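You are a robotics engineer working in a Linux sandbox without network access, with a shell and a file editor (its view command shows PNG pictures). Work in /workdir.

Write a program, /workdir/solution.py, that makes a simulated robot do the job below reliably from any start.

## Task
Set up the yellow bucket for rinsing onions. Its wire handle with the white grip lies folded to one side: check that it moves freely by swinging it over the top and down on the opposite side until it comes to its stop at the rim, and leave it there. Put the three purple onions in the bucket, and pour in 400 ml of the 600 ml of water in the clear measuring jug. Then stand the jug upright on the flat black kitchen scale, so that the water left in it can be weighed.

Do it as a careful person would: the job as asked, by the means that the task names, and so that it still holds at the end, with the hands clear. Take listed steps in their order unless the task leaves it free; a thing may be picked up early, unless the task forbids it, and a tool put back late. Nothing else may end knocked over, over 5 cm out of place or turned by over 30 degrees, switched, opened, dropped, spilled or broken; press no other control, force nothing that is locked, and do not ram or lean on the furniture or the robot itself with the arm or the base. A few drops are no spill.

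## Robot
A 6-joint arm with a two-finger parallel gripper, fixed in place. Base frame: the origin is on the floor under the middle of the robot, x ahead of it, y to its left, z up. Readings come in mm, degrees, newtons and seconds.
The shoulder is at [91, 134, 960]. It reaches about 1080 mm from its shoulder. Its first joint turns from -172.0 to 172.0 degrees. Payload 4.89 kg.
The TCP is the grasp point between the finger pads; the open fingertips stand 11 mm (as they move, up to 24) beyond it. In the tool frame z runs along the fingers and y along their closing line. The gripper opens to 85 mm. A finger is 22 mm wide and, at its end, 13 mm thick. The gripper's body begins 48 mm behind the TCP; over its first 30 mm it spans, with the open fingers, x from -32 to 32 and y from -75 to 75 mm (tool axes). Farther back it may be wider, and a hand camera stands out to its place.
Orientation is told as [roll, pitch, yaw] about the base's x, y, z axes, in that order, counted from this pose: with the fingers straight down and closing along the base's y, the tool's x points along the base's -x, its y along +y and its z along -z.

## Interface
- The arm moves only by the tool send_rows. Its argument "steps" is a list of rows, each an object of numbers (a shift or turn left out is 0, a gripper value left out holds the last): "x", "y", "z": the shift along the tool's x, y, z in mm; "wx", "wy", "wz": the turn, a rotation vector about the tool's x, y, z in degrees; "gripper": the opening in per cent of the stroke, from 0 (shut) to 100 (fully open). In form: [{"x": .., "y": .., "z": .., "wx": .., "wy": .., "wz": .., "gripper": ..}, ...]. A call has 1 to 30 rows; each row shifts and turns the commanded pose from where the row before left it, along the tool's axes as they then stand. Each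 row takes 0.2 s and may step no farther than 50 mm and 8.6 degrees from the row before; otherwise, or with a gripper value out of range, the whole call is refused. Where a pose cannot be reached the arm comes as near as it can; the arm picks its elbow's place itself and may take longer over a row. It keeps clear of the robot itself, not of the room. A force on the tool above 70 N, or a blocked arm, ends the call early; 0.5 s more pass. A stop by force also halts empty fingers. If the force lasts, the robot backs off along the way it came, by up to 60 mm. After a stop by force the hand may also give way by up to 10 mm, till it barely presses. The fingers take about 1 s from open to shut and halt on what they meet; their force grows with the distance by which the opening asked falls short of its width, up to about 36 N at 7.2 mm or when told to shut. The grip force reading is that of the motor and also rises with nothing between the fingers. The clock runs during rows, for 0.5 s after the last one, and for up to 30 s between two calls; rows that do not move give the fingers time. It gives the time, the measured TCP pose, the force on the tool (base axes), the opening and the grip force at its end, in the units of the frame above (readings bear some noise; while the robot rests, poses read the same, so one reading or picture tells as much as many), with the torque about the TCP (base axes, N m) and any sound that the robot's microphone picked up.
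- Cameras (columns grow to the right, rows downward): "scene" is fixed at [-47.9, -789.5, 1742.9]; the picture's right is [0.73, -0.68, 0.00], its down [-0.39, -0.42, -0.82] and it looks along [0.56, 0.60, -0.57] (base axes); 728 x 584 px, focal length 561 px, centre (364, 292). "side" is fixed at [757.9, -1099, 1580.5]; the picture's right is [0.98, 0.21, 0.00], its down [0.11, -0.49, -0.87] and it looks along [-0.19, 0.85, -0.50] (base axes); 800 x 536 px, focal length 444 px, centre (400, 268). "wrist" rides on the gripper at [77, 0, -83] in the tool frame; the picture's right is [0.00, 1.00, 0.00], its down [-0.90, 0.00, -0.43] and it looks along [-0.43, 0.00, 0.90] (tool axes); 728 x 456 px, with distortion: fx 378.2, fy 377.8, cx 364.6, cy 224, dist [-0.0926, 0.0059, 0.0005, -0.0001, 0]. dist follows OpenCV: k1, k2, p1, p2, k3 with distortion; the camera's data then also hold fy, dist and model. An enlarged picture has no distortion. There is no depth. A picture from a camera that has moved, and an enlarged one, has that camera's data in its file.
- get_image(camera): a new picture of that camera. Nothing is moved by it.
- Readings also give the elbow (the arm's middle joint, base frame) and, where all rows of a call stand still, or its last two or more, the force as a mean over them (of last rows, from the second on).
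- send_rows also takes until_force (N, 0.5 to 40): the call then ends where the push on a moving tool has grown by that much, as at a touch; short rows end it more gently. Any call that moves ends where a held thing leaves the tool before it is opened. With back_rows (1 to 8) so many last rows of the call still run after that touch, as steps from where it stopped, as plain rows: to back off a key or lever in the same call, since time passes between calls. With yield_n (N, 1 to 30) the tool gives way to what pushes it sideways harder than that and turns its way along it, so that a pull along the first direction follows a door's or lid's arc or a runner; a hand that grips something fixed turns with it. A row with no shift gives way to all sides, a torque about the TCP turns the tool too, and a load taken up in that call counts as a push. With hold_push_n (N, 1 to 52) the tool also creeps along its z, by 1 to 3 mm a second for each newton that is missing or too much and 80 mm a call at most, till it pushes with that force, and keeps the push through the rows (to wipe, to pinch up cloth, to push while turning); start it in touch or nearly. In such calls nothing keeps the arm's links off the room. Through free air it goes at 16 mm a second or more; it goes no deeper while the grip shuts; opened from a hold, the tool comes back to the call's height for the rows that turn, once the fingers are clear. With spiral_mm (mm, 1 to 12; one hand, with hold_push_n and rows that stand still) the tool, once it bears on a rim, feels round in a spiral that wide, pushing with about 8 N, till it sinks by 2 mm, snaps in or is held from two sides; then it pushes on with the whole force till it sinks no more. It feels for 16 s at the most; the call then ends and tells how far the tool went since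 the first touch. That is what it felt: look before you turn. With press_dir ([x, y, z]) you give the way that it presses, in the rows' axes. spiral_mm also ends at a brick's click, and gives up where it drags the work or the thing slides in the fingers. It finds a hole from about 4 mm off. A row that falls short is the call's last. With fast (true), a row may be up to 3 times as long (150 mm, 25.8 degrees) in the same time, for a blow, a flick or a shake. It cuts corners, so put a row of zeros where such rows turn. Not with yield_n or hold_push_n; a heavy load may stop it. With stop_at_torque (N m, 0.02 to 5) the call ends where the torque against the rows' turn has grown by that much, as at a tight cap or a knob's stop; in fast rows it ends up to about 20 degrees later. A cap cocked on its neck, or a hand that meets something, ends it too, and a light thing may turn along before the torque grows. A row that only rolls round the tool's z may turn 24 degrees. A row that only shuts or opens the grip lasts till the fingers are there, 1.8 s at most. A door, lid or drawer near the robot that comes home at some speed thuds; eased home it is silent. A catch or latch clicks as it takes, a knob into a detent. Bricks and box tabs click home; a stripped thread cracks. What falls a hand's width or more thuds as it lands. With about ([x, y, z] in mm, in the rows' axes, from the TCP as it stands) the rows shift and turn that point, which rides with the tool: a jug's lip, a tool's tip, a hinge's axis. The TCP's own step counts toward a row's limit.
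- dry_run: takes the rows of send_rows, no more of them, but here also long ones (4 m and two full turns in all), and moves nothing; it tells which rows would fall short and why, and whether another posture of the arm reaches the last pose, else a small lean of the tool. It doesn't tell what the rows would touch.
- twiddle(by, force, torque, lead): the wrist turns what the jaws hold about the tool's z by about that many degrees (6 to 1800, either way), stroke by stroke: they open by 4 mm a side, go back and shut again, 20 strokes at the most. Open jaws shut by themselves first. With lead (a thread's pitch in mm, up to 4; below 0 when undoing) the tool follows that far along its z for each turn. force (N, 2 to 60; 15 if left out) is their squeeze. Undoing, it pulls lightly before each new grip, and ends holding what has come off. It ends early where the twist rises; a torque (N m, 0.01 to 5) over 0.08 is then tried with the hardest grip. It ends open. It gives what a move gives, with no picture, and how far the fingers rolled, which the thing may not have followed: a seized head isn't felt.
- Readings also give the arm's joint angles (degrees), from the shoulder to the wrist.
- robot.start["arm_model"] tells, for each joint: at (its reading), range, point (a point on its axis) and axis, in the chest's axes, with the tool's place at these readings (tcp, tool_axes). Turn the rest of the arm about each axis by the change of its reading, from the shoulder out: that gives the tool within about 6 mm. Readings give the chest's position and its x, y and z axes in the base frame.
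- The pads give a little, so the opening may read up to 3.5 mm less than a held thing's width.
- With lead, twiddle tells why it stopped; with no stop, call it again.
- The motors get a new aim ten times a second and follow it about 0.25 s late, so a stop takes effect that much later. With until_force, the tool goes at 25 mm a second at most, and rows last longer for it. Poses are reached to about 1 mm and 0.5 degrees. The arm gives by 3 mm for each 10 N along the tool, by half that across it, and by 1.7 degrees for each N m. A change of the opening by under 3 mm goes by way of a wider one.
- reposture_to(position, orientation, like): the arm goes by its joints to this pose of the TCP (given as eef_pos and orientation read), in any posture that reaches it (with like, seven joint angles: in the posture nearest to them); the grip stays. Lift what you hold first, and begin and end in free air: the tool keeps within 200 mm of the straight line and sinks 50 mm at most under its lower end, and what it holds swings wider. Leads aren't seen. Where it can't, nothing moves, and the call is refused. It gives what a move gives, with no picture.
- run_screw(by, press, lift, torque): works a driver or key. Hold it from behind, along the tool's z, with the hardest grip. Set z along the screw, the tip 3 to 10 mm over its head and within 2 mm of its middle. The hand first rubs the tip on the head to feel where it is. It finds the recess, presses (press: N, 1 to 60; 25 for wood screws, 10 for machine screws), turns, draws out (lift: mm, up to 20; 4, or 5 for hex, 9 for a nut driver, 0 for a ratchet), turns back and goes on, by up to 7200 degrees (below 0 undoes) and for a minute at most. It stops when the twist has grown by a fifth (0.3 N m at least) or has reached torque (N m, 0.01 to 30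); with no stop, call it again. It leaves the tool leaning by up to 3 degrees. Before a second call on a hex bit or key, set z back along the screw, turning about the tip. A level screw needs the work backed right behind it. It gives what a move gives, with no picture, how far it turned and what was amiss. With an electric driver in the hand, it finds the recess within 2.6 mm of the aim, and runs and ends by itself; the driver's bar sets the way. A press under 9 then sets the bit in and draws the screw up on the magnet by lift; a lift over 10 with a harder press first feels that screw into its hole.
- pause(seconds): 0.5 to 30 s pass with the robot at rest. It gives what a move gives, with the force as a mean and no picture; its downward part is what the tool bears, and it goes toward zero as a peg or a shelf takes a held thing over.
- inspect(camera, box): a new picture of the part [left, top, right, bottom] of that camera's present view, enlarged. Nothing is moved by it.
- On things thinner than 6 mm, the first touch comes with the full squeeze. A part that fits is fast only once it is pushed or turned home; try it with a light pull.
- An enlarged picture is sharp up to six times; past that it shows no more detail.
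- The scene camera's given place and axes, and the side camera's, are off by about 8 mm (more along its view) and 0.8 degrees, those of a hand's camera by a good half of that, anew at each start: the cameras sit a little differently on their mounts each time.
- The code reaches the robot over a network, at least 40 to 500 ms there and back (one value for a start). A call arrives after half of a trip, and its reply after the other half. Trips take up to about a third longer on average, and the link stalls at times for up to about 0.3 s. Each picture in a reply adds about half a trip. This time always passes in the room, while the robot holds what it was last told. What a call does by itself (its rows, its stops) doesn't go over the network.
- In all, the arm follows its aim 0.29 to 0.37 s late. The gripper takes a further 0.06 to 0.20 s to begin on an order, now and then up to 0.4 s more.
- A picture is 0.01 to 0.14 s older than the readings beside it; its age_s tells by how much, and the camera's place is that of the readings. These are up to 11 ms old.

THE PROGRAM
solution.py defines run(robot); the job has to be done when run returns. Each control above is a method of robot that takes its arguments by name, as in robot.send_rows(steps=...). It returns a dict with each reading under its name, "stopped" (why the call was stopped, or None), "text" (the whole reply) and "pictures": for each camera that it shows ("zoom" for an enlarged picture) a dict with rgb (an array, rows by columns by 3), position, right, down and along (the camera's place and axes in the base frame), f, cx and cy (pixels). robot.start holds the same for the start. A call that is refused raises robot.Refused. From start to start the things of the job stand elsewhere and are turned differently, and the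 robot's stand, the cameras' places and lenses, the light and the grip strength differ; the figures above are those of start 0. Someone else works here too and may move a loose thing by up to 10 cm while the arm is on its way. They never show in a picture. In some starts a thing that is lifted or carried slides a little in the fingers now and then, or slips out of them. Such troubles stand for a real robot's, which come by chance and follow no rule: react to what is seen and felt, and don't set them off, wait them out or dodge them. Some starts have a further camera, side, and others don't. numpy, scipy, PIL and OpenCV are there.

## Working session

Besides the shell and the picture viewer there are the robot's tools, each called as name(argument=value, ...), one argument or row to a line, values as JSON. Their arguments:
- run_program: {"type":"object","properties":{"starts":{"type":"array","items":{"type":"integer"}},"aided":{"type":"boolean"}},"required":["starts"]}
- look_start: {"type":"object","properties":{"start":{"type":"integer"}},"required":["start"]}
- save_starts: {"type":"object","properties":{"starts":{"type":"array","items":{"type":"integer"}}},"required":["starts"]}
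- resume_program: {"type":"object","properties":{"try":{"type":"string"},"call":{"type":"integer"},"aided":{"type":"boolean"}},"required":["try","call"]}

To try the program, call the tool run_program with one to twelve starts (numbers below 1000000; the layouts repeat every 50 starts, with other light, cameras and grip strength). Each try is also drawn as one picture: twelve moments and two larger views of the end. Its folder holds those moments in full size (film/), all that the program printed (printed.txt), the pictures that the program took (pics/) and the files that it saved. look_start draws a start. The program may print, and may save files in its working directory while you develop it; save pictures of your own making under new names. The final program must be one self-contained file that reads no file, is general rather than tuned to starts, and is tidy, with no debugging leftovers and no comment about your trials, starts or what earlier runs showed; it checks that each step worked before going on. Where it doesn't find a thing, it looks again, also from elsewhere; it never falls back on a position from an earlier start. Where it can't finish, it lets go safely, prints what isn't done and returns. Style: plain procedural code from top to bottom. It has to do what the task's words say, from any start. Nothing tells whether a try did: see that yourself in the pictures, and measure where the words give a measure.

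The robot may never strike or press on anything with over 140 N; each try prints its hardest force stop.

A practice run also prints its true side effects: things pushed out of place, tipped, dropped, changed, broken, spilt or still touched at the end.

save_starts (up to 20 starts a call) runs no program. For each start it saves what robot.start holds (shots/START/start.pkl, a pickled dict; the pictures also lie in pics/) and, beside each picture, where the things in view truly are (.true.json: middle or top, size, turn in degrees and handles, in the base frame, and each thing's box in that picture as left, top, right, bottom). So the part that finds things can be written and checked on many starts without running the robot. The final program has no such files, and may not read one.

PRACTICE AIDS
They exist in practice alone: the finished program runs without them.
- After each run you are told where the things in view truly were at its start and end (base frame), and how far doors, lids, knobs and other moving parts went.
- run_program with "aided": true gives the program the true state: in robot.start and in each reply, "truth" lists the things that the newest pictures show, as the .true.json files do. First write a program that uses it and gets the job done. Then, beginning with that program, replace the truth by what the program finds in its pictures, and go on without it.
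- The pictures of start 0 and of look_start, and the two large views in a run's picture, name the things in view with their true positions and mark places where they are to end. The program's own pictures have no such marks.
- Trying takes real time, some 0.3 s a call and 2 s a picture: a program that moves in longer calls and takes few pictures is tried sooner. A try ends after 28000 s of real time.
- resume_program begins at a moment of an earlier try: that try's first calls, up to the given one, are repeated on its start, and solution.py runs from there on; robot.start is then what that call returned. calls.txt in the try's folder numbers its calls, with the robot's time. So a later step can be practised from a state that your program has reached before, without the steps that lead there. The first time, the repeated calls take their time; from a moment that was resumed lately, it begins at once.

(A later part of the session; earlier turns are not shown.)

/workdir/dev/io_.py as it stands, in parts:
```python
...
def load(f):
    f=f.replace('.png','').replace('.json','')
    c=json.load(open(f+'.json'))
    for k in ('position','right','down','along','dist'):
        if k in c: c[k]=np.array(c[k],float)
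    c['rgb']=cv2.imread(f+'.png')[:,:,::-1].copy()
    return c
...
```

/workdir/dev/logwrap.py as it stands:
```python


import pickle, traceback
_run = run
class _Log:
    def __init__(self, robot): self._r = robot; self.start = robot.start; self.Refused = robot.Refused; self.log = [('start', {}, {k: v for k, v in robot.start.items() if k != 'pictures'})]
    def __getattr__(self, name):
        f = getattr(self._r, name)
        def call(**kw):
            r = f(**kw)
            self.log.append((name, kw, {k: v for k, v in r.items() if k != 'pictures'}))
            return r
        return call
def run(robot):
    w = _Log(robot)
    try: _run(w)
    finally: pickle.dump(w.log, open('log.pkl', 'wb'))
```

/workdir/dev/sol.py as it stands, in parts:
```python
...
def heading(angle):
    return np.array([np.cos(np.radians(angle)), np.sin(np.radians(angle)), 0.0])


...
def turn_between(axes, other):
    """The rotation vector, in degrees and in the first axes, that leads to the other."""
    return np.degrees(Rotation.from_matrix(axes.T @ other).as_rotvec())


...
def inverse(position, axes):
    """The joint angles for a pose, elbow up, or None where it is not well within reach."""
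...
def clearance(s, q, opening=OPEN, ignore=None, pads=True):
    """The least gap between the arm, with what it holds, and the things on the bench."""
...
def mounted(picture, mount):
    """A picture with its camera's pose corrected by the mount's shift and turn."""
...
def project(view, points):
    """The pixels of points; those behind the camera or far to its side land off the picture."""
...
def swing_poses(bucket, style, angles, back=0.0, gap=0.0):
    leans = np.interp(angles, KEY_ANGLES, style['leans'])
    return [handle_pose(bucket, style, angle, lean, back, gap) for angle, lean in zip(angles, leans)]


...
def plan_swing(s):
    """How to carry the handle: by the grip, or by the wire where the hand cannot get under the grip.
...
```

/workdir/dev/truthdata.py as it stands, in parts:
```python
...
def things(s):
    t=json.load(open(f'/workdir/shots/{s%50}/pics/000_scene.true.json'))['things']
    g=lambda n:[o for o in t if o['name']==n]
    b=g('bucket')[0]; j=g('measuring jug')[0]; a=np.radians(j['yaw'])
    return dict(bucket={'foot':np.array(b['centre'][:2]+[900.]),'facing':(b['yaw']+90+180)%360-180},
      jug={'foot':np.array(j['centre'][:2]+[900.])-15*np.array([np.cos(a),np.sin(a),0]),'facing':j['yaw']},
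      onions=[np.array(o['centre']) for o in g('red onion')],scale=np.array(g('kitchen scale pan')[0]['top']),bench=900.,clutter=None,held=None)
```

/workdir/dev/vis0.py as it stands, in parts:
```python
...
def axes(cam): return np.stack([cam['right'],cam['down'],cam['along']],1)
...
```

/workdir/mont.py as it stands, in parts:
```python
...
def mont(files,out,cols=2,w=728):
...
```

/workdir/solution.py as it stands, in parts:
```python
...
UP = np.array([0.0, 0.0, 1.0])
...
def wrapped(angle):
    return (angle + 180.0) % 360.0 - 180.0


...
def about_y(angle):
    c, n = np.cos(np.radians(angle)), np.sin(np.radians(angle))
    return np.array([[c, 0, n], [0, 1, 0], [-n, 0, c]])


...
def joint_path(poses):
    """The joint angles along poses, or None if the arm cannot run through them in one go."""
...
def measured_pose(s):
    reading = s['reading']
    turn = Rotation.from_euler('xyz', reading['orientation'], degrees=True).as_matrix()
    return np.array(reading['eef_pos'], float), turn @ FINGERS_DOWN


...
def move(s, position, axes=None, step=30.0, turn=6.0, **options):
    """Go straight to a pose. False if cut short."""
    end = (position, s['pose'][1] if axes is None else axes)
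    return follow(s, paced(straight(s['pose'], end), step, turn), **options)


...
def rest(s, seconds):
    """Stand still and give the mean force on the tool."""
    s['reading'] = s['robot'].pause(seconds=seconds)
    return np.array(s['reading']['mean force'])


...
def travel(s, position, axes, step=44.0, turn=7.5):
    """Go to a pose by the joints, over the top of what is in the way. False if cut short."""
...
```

```bash
cd /workdir; cat > dev/overlay.py <<'E'
import sys; sys.path.insert(0,'/workdir/dev'); sys.path.insert(0,'/workdir')
import numpy as np,cv2,sol,io_,truthdata,mont
def draw(f,b,mount=np.zeros(6)):
    v=sol.mounted(io_.load(f),mount); im=v['rgb'][:,:,::-1].copy()
    for r,z,c in((141,265,(255,0,0)),(100,0,(0,0,255))):
        P=np.array([b+r*sol.heading(a)+z*sol.UP for a in range(0,360,4)])
        for u in sol.project(v,P): cv2.circle(im,tuple(u.round().astype(int)),1,c,-1)
    return im
E
python3 - <<'E'
import sys; sys.path.insert(0,'/workdir/dev')
from overlay import *
b=truthdata.things(44)['bucket']['foot']
ims=[draw(f'/workdir/runs/013_start44/pics/{k:03d}_wrist.png',b) for k in (25,29,40)]
b=truthdata.things(12)['bucket']['foot']
import glob
fs=sorted(glob.glob('/workdir/runs/013_start12/pics/*wrist.png'))
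ims+=[draw(f,b) for f in fs[-3:]]
mont.mont(ims,'/workdir/m.png',2,728)
for st in (44,46,12,0,38,41):
    s=truthdata.things(st); style=sol.plan_swing(s)
    print(st,[ (bk,round(sol.clearance(s,q))) if (q:=sol.inverse(*sol.swing_poses(s['bucket'],style,[93],back=bk,gap=8)[0][:2])) is not None else None for bk in (0,20,45,70,100)])
E
```

```text
Traceback (most recent call last):
  File "<stdin>", line 4, in <module>
  File "/workdir/dev/overlay.py", line 4, in draw
    v=sol.mounted(io_.load(f),mount); im=v['rgb'][:,:,::-1].copy()
                  ~~~~~~~~^^^
  File "/workdir/dev/io_.py", line 4, in load
    c=json.load(open(f+'.json'))
                ~~~~^^^^^^^^^^^
FileNotFoundError: [Errno 2] No such file or directory: '/workdir/runs/013_start44/pics/040_wrist.json'
```

View /workdir/m.png

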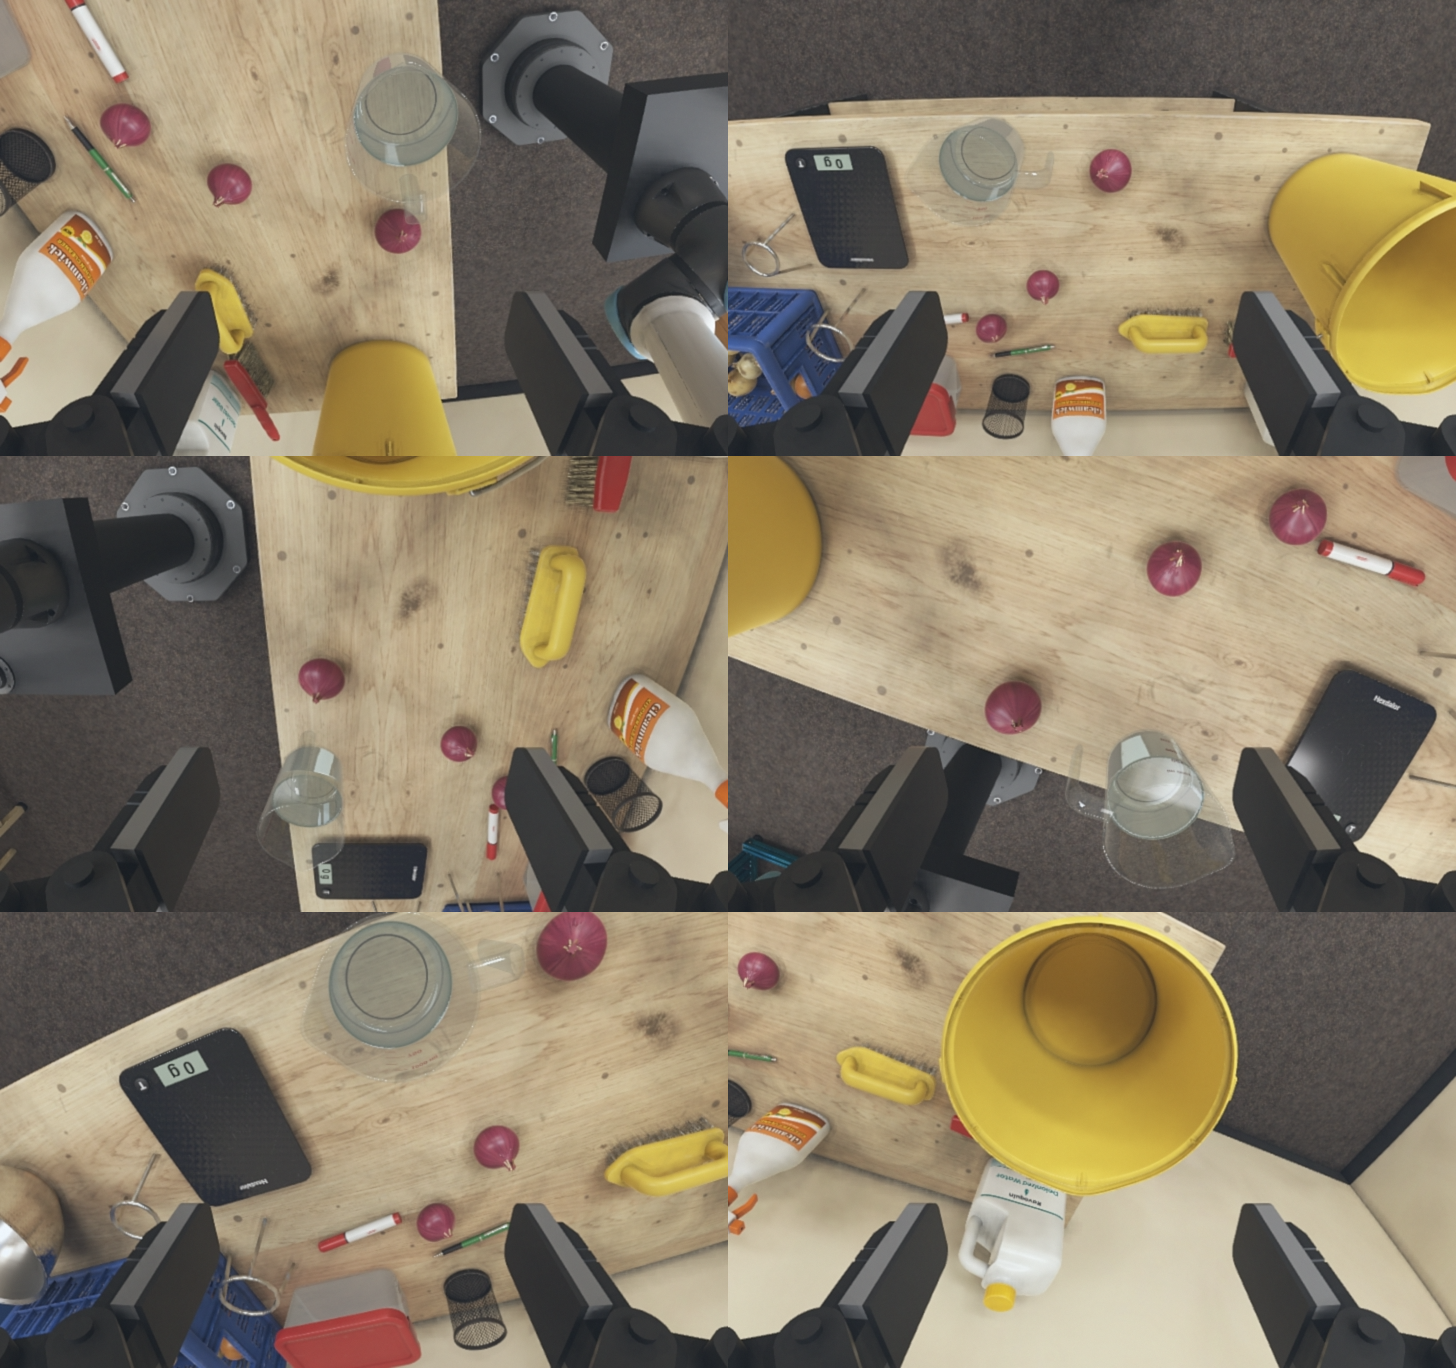

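```bash
cd /workdir; ls runs/013_start44/pics/*.png | xargs -n1 basename | tr '\n' ' '; python3 - <<'E'
import sys; sys.path.insert(0,'/workdir/dev')
from overlay import *
import glob
ims=[]
for st in (44,12):
    b=truthdata.things(st)['bucket']['foot']
    fs=sorted(glob.glob(f'/workdir/runs/013_start{st}/pics/*wrist.png'))
    ims+=[draw(f,b) for f in fs[-2:]]
mont.mont(ims,'/workdir/m.png',2,728)
for st in (44,46,12,0,38,41):
    s=truthdata.things(st); style=sol.plan_swing(s)
    print(st,[ (bk,round(sol.clearance(s,q))) if (q:=sol.inverse(*sol.swing_poses(s['bucket'],style,[93],back=bk,gap=8)[0][:2])) is not None else None for bk in (0,20,45,70,100)])
E
```

```text
000_scene.png 000_side.png 000_wrist.png 004_wrist.png 008_wrist.png 012_wrist.png 016_wrist.png 020_wrist.png 021_scene.png 025_wrist.png 029_wrist.png 033_wrist.png 039_wrist.png 054_wrist.png 058_zoom.png 062_zoom.png 066_zoom.png 44 [(0, 3), (20, 5), (45, 17), None, None]
46 [(0, 4), (20, 5), (45, 17), (70, 36), (100, 61)]
12 [(0, 4), (20, 5), (45, 17), None, None]
0 [(0, 8), (20, 9), (45, 13), None, None]
38 [(0, 10), (20, 10), (45, 15), (70, 31), (100, 57)]
41 [(0, 10), (20, 10), (45, 14), (70, 30), (100, 54)]
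```

View /workdir/m.png

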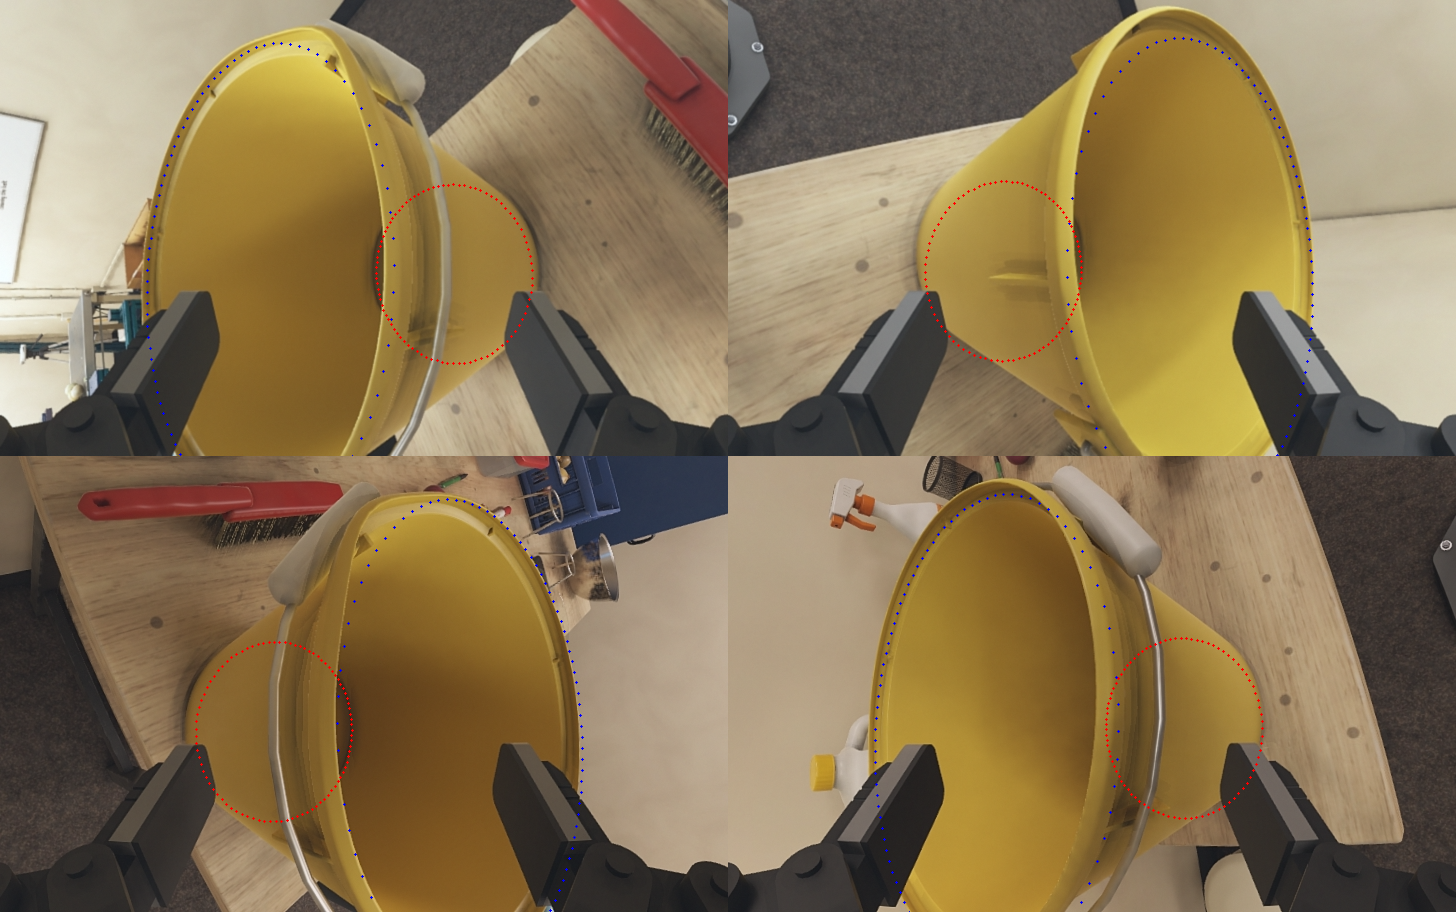

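```bash
cd /workdir; cat > dev/probe1.py <<'E'
def T(r,n): return [o for o in r['truth'] if o['name']==n]
def corner_pose(foot,az,r,z,lean,sway,roll):
    o=heading(az); l=np.radians(lean)
    along=-np.cos(l)*UP-np.sin(l)*o; across=np.cos(l)*o-np.sin(l)*UP
    c=roll*across; axes=np.stack([np.cross(c,along),c,along],1)@about_y(sway)
    tip=np.array([-11*np.sign(sway),roll*42.5,11])
    return foot+r*o+z*UP-axes@tip,axes
def run(robot):
    r=robot.start
    s={'robot':robot,'reading':r,'held':None,'clutter':None,'mount':np.zeros(6),'bench':900.}
    s['pose']=measured_pose(s)
    def update(r):
        b=T(r,'bucket')[0]
        s['bucket']={'foot':np.array(b['centre'][:2]+[900.]),'facing':wrapped(b['yaw']+90)}
        return T(r,'bucket handle')[0]
    h=update(r); print(h); j=T(r,'measuring jug')[0]
    s['jug']={'foot':np.array(j['centre'][:2]+[900.])-15*heading(j['yaw']),'facing':j['yaw']}
    s['onions']=[]
    def trial(spot,lean,sway,R,z0,z1):
        b=s['bucket']; az=b['facing']+spot
        for roll in (1,-1):
            P=[corner_pose(b['foot'],az,rr,zz,lean,sway*roll,roll) for rr,zz in((165,320),(165,z0),(R,z0),(R,z1))]
            if joint_path(P) is not None: break
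        else: print('unreach',spot,lean,sway); return
        travel(s,*P[0]); move(s,*P[1],step=20); move(s,*P[2],step=4)
        if z1!=z0: move(s,*P[3],step=4)
        f=rest(s,0.5)
        h=update(robot.get_image(camera='scene')); d=s['bucket']['foot']-b['foot']
        print(spot,lean,sway,R,z0,z1,'push',round(-d@heading(az),1),'side',round(d@heading(az+90),1),'h',h['centre'][2],'err',(measured_pose(s)[0]-s['pose'][0]).round(1),'F',f.round(1))
        move(s,*corner_pose(b['foot'],az,170,z1-8,lean,sway*roll,roll),step=8); move(s,*P[0],step=25)
        update(robot.get_image(camera='scene'))
    for R in (144,141,138): trial(45,44,36,R,222,278)
    for R in (144,141,138): trial(45,44,0,R,222,278)
    for z in (225,235,245,255,262): trial(125,75,20,128,z,z)
E
cat src/*.py dev/probe1.py dev/logwrap.py > solution.py
```

```text
(no output)
```

run_program(
  starts=[38],
  aided=true,
)

```text
start 38: the program ran to its end; ended at 105 s after 54 calls; force stops 0; side effects: none; picture: runs/015_start38/film.png
truly, at the start (base frame, mm): bucket handle middle [512.0, 139.0, 1138.0], turned to -93.0 degrees (shut 93.0, open -93.0); red onion middle [544.0, -85.0, 932.0], turned -178.0 degrees; bucket middle [644.0, 151.0, 1032.0], turned 95.0 degrees; red onion middle [662.0, -61.0, 931.0], turned 80.0 degrees; red onion middle [831.0, -323.0, 926.0], turned -38.0 degrees; measuring jug middle [586.0, -238.0, 972.0], turned -153.0 degrees; kitchen scale pan top [662.0, -550.0, 918.0], turned -90.0 degrees
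truly, at the end (base frame, mm): bucket handle middle [514.0, 144.0, 1138.0], turned to -93.0 degrees (shut 93.0, open -93.0); red onion middle [544.0, -85.0, 932.0], turned -178.0 degrees; bucket middle [646.0, 155.0, 1032.0], turned 95.0 degrees; red onion middle [662.0, -61.0, 931.0], turned 80.0 degrees; red onion middle [831.0, -323.0, 926.0], turned -38.0 degrees; measuring jug middle [586.0, -238.0, 972.0], turned -153.0 degrees; kitchen scale pan top [662.0, -550.0, 918.0], turned -90.0 degrees
truly, parts that move: bucket handle turns from 93 (shut) to -93 (open) degrees: -93 at the start, -93 to -66.5 on the way, -93 at the end; left packing bench drawer slides from 0 (shut) to 415 (open) mm: 0 at the start, 0 to 0 on the way, 0 at the end
{'name': 'bucket handle', 'centre': [512.0, 139.0, 1138.0], 'handles': [[499.0, 138.0, 1137.0]], 'moves': 'turns', 'axis': [-0.09, 1.0, 0.0], 'pivot': [644.0, 151.0, 1145.0], 'now': -93.0, 'shut_open': [93.0, -93.0]}
45 44 36 144 222 278 push 1.4 side 0.1 h 1138.0 err [ 0.6  0.4 -0.3] F [0.2 0.4 0.2]
45 44 36 141 222 278 push 0.0 side 0.0 h 1191.0 err [ 1.3  0.3 -0.4] F [-0.  -0.4 -0.6]
45 44 36 138 222 278 push 0.8 side -0.6 h 1194.0 err [ 0.8  0.2 -0.5] F [-0.2 -0.4 -0.8]
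45 44 0 144 222 278 push 0.0 side 0.0 h 1138.0 err [-0.2  0.1  1.7] F [-0.2  0.   0.2]
45 44 0 141 222 278 push 0.8 side -0.6 h 1196.0 err [0.4 1.6 2.5] F [-0.3 -0.5 -0.9]
45 44 0 138 222 278 push 1.4 side 0.1 h 1198.0 err [1.6 1.1 1.5] F [-0.4 -0.6 -0.6]
unreach 125 75 20
unreach 125 75 20
unreach 125 75 20
unreach 125 75 20
unreach 125 75 20
```

```bash
cd /workdir; python3 - <<'E'
t=open('dev/probe1.py').read()
a=t.index("    for R in (144,141,138): trial(45,44,36")
t=t[:a]+'''    for R in (135,132,129): trial(45,44,36,R,222,278)
    for R in (143,138,133): trial(-35,44,36,R,222,278)
    for R in (142,137): trial(62,44,36,R,222,278)
    for R in (149,144,139,134): trial(0,29,0,R,218,278)
    for z,R in ((200,122),(222,124),(240,126),(255,128)): trial(100,50,20,R,z,z)
'''
open('dev/probe1.py','w').write(t)
E
cat src/*.py dev/probe1.py dev/logwrap.py > solution.py
```

```text
(no output)
```

run_program(
  starts=[38],
  aided=true,
)

```text
start 38: the program ran to its end; ended at 280 s after 142 calls; force stops 0; side effects: bucket was pushed out of place; picture: runs/016_start38/film.png
truly, at the start (base frame, mm): bucket handle middle [512.0, 139.0, 1138.0], turned to -93.0 degrees (shut 93.0, open -93.0); red onion middle [544.0, -85.0, 932.0], turned -178.0 degrees; bucket middle [644.0, 151.0, 1032.0], turned 95.0 degrees; red onion middle [662.0, -61.0, 931.0], turned 80.0 degrees; red onion middle [831.0, -323.0, 926.0], turned -38.0 degrees; measuring jug middle [586.0, -238.0, 972.0], turned -153.0 degrees; kitchen scale pan top [662.0, -550.0, 918.0], turned -90.0 degrees
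truly, at the end (base frame, mm): bucket handle middle [560.0, 173.0, 1138.0], turned to -93.0 degrees (shut 93.0, open -93.0); red onion middle [544.0, -85.0, 932.0], turned -178.0 degrees; bucket middle [692.0, 193.0, 1032.0], turned 99.0 degrees; red onion middle [662.0, -61.0, 931.0], turned 80.0 degrees; red onion middle [831.0, -323.0, 926.0], turned -38.0 degrees; measuring jug middle [586.0, -238.0, 972.0], turned -153.0 degrees; kitchen scale pan top [662.0, -550.0, 918.0], turned -90.0 degrees; scrubbing brush middle [874.0, -17.0, 942.0], turned -90.0 degrees; spray bottle trigger middle [1054.0, -133.0, 1125.0], turned to -0.0 degrees (shut 0.0, open 20.0); lid middle [1044.0, 270.0, 1160.0], turned -90.0 degrees; hand brush middle [909.0, 250.0, 939.0], turned -90.0 degrees
truly, parts that move: bucket handle turns from 93 (shut) to -93 (open) degrees: -93 at the start, -93 to -67.1 on the way, -93 at the end; left packing bench drawer slides from 0 (shut) to 415 (open) mm: 0 at the start, 0 to 0 on the way, 0 at the end; spray bottle trigger turns from 0 (shut) to 20 (open) degrees: -0 at the start, -0 to -0 on the way, -0 at the end
{'name': 'bucket handle', 'centre': [512.0, 139.0, 1138.0], 'handles': [[499.0, 138.0, 1137.0]], 'moves': 'turns', 'axis': [-0.09, 1.0, 0.0], 'pivot': [644.0, 151.0, 1145.0], 'now': -93.0, 'shut_open': [93.0, -93.0]}
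45 44 36 135 222 278 push 2.2 side -0.5 h 1195.0 err [ 0.1 -0.2 -0.1] F [-0.1  0.  -0.4]
45 44 36 132 222 278 push 5.0 side -0.3 h 1195.0 err [ 1.3 -0.2 -0.9] F [-0.1 -0.5 -0.6]
45 44 36 129 222 278 push 7.9 side -1.4 h 1197.0 err [ 1.3 -0.1 -0.1] F [-0.2 -0.2 -0.6]
-35 44 36 143 222 278 push 1.4 side 0.4 h 1138.0 err [1.2 0.5 0.3] F [-0.3 -0.1  0. ]
-35 44 36 138 222 278 push 1.4 side 0.4 h 1189.0 err [2.2 0.4 0.8] F [-0.8  0.1 -0.6]
-35 44 36 133 222 278 push 6.3 side 1.1 h 1190.0 err [2.  0.5 2.4] F [-0.5  0.2 -0.4]
62 44 36 142 222 278 push 3.2 side -0.2 h 1138.0 err [3.  0.3 1.9] F [0.3 0.3 0.2]
62 44 36 137 222 278 push 4.3 side 2.6 h 1138.0 err [2.9 0.4 1.8] F [0.  0.1 0.1]
0 29 0 149 218 278 push 1.0 side 0.1 h 1182.0 err [2.2 1.5 1.8] F [-0.9  0.  -0.4]
0 29 0 144 218 278 push 7.1 side -0.1 h 1180.0 err [2.  0.6 2.5] F [-0.6 -0.4 -0.4]
0 29 0 139 218 278 push 13.0 side 0.6 h 1175.0 err [1.2 0.9 1.6] F [-0.8  0.2 -0.1]
0 29 0 134 218 278 push 16.1 side 0.2 h 1180.0 err [1.4 1.5 1.7] F [-0.6 -0.6 -0.5]
100 50 20 122 200 200 push 7.3 side 0.1 h 1138.0 err [2.4 0.4 2.1] F [ 0.2 -0.9 -1.1]
100 50 20 124 222 222 push 4.4 side -0.7 h 1138.0 err [1.6 1.1 2. ] F [ 0.3 -0.3 -0.1]
100 50 20 126 240 240 push 5.4 side -0.4 h 1138.0 err [1.6 0.8 1.6] F [-0.  -0.5  0.1]
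100 50 20 128 255 255 push 9.5 side -0.1 h 1138.0 err [0.8 0.8 2.1] F [-0.2  0.   0.1]
```

```bash
cd /workdir; python3 - <<'E'
import sys; sys.path.insert(0,'/workdir/dev')
import pickle,numpy as np,sol,truthdata,time
from sol import Rotation
np.set_printoptions(precision=1,suppress=True,linewidth=200)
L=pickle.load(open('runs/014_start46/log.pkl','rb')); s=truthdata.things(46)
p,R=sol.measured_pose({'reading':L[25][2]}) if 'eef_pos' in L[25][2] else sol.measured_pose({'reading':L[24][2]})
out=[]
for k in (26,27):
    for st in L[k][1]['steps']:
        p=p+R@[st['x'],st['y'],st['z']]; R=R@Rotation.from_rotvec(np.radians([st['wx'],st['wy'],st['wz']])).as_matrix()
        q=sol.inverse(p,R); out.append((round(p[2]),round(sol.clearance(s,q))))
print(out)
t=time.time()
for i in range(200): sol.clearance(s,q)
print((time.time()-t)/200)
E
python3 - <<'E'
import sys; sys.path.insert(0,'/workdir/dev')
import pickle,numpy as np,sol
from sol import Rotation
np.set_printoptions(precision=1,suppress=True,linewidth=200)
L=pickle.load(open('/workdir/runs/016_start38/log.pkl','rb'))
p,R=sol.measured_pose({'reading':L[0][2]})
for k,(n,kw,r) in enumerate(L[:60]):
    if n=='send_rows':
        for st in kw['steps']:
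            p=p+R@[st['x'],st['y'],st['z']]; R=R@Rotation.from_rotvec(np.radians([st['wx'],st['wy'],st['wz']])).as_matrix()
    if n in('send_rows','pause'):
        m=sol.measured_pose({'reading':r}); print(k,n[0],len(kw.get('steps',[])),m[0]-p,sol.turn_between(R,m[1]),end=' | ')
E
```

```text
[(1328, 136), (1328, 136), (1326, 136), (1325, 136), (1324, 136), (1323, 136), (1321, 136), (1320, 136), (1318, 136), (1317, 136), (1315, 136), (1313, 136), (1311, 136), (1309, 136), (1308, 136), (1306, 136), (1303, 136), (1301, 131), (1299, 127), (1297, 123), (1295, 120), (1292, 116), (1290, 112), (1287, 109), (1285, 105), (1282, 102), (1279, 99), (1277, 96), (1274, 93), (1271, 89), (1268, 86), (1265, 83), (1262, 81), (1259, 78), (1256, 75), (1253, 73), (1250, 70), (1246, 68), (1243, 65), (1241, 63), (1240, 62), (1234, 59), (1224, 54), (1212, 42), (1202, 30), (1196, 21), (1192, 16), (1190, 13), (1190, 14), (1191, 16), (1191, 17)]
0.0009161782264709473
1 s 21 [-0.3 -0.7 -0.4] [ 0.1  0.1 -0.2] | 2 s 7 [-0.3 -0.5 -0.5] [ 0.1 -0.1 -0.2] | 3 s 10 [0.4 0.  0.7] [ 0.1 -0.1 -0.2] | 4 s 16 [ 0.1 -0.2  0. ] [ 0.1 -0.1 -0.2] | 5 p 0 [ 0.1 -0.2 -0.1] [ 0.1 -0.1 -0.2] | 7 s 7 [-0.1 -0.4  0.6] [ 0.1 -0.1 -0.2] | 8 s 5 [0.5 0.3 0. ] [ 0.1 -0.1 -0.2] | 10 s 1 [0.5 0.  0.3] [ 0.1 -0.1 -0.2] | 11 s 7 [-0.5 -0.4  1. ] [ 0.1 -0.1 -0.2] | 12 s 11 [ 1.2  0.2 -0.1] [ 0.1 -0.1 -0.2] | 13 s 16 [ 1.3 -0.2 -0.8] [ 0.1 -0.1 -0.2] | 14 p 0 [ 1.3 -0.2 -0.9] [ 0.1 -0.1 -0.2] | 16 s 7 [ 0.4  0.2 -0.8] [ 0.1 -0.1 -0.2] | 17 s 5 [ 1.2  0.9 -0.8] [ 0.1 -0.1 -0.2] | 19 s 1 [ 1.5  0.6 -1. ] [ 0.  -0.1 -0.2] | 20 s 7 [1.  0.7 0.7] [ 0.1 -0.1 -0.2] | 21 s 11 [ 1.8 -0.4  0.7] [ 0.1 -0.1 -0.2] | 22 s 16 [ 1.3 -0.1 -0.1] [ 0.1 -0.1 -0.1] | 23 p 0 [ 1.3 -0.1 -0.1] [ 0.1 -0.1 -0.2] | 25 s 8 [1.  1.  0.5] [ 0.1 -0.1 -0.2]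 | 26 s 5 [1.7 0.6 1.2] [ 0.  -0.1 -0.2] | 28 s 30 [0.5 1.3 1.6] [ 0.  -0.2 -0.2] | 29 s 1 [0.6 1.2 0.9] [0.1 0.  0. ] | 30 s 7 [1.2 0.7 1.6] [0.1 0.  0. ] | 31 s 8 [1.5 1.3 1.4] [0.1 0.  0. ] | 32 s 16 [1.2 0.5 0.3] [0.1 0.  0. ] | 33 p 0 [1.2 0.5 0.3] [0.1 0.  0. ] | 35 s 6 [1.2 0.4 1.7] [ 0.1 -0.1  0.1] | 36 s 5 [ 1.7 -0.4  1.4] [0. 0. 0.] | 38 s 1 [ 1.5 -0.6  1.3] [0.1 0.  0. ] | 39 s 7 [1.9 0.3 0.2] [0.1 0.  0. ] | 40 s 9 [0.8 1.2 1.3] [0.1 0.  0. ] | 41 s 16 [2.2 0.4 0.8] [0.1 0.  0. ] | 42 p 0 [2.2 0.4 0.8] [0.1 0.  0. ] | 44 s 7 [ 1.7 -0.5  2. ] [0.1 0.  0. ] | 45 s 5 [2.  0.5 1.9] [0. 0. 0.] | 47 s 1 [2.2 1.  1.8] [0.1 0.  0. ] | 48 s 7 [2.9 0.5 0.3] [0.1 0.  0. ] | 49 s 10 [2.6 0.3 1.2] [0.1 0.  0. ] | 50 s 16 [2.  0.5 2.5] [0.1 0.  0. ] | 51 p 0 [2.  0.5 2.4] [0.1 0.  0. ] | 53 s 7 [ 3.1 -0.2  1.9] [0.1 0.  0. ] | 54 s 5 [ 2.1 -0.4  1.2] [0. 0. 0.] | 56 s 29 [1.8 0.1 0.8] [-0.   0.1  0.2] | 57 s 7 [1.6 1.3 0.9] [ 0.  -0.1  0.2] | 58 s 8 [2.6 0.6 2.1] [-0.1 -0.1  0.2] | 59 s 16 [3.  0.3 2. ] [-0.1 -0.1  0.2] | 
```

```bash
cd /workdir; ls runs/014_start46/pics/*.png runs/014_start46/film | xargs -n1 basename | tr '\n' ' '; python3 - <<'E'
import sys; sys.path.insert(0,'/workdir/dev')
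from overlay import *
import glob,pickle
b=truthdata.things(46)['bucket']['foot']
fs=sorted(glob.glob(f'/workdir/runs/014_start46/pics/*wrist.png'))
ims=[draw(f,b) for f in fs[-4:]]
mont.mont(ims,'/workdir/m.png',2,728)
L=pickle.load(open('/workdir/runs/014_start46/log.pkl','rb'))
for k,(n,kw,r) in enumerate(L):
    if n=='get_image': print(k,[(o['centre'],o['yaw']) for o in r['truth'] if o['name']=='bucket'])
E
```

```text
000_scene.png 000_side.png 000_wrist.png 003_wrist.png 007_wrist.png 011_wrist.png 015_wrist.png 019_wrist.png 020_scene.png 024_wrist.png 027_wrist.png 031_wrist.png 037_wrist.png 044_wrist.png 049_zoom.png 053_zoom.png 057_zoom.png film: 00_0s.png 01_8s.png 02_19s.png 03_25s.png 04_26s.png 05_32s.png 06_52s.png 07_58s.png 08_64s.png 09_72s.png 10_84s.png 11_85s.png 3 [([669.0, 274.0, 1032.0], -90.0)]
6 [([669.0, 274.0, 1032.0], -90.0)]
9 [([669.0, 274.0, 1032.0], -90.0)]
12 [([669.0, 274.0, 1032.0], -90.0)]
15 [([669.0, 274.0, 1032.0], -90.0)]
16 [([669.0, 274.0, 1032.0], -90.0)]
19 [([669.0, 274.0, 1032.0], -90.0)]
22 [([669.0, 274.0, 1032.0], -90.0)]
25 [([669.0, 274.0, 1032.0], -90.0)]
29 [([729.0, 243.0, 1038.0], -88.0)]
35 [([721.0, 222.0, 1032.0], -80.0)]
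```

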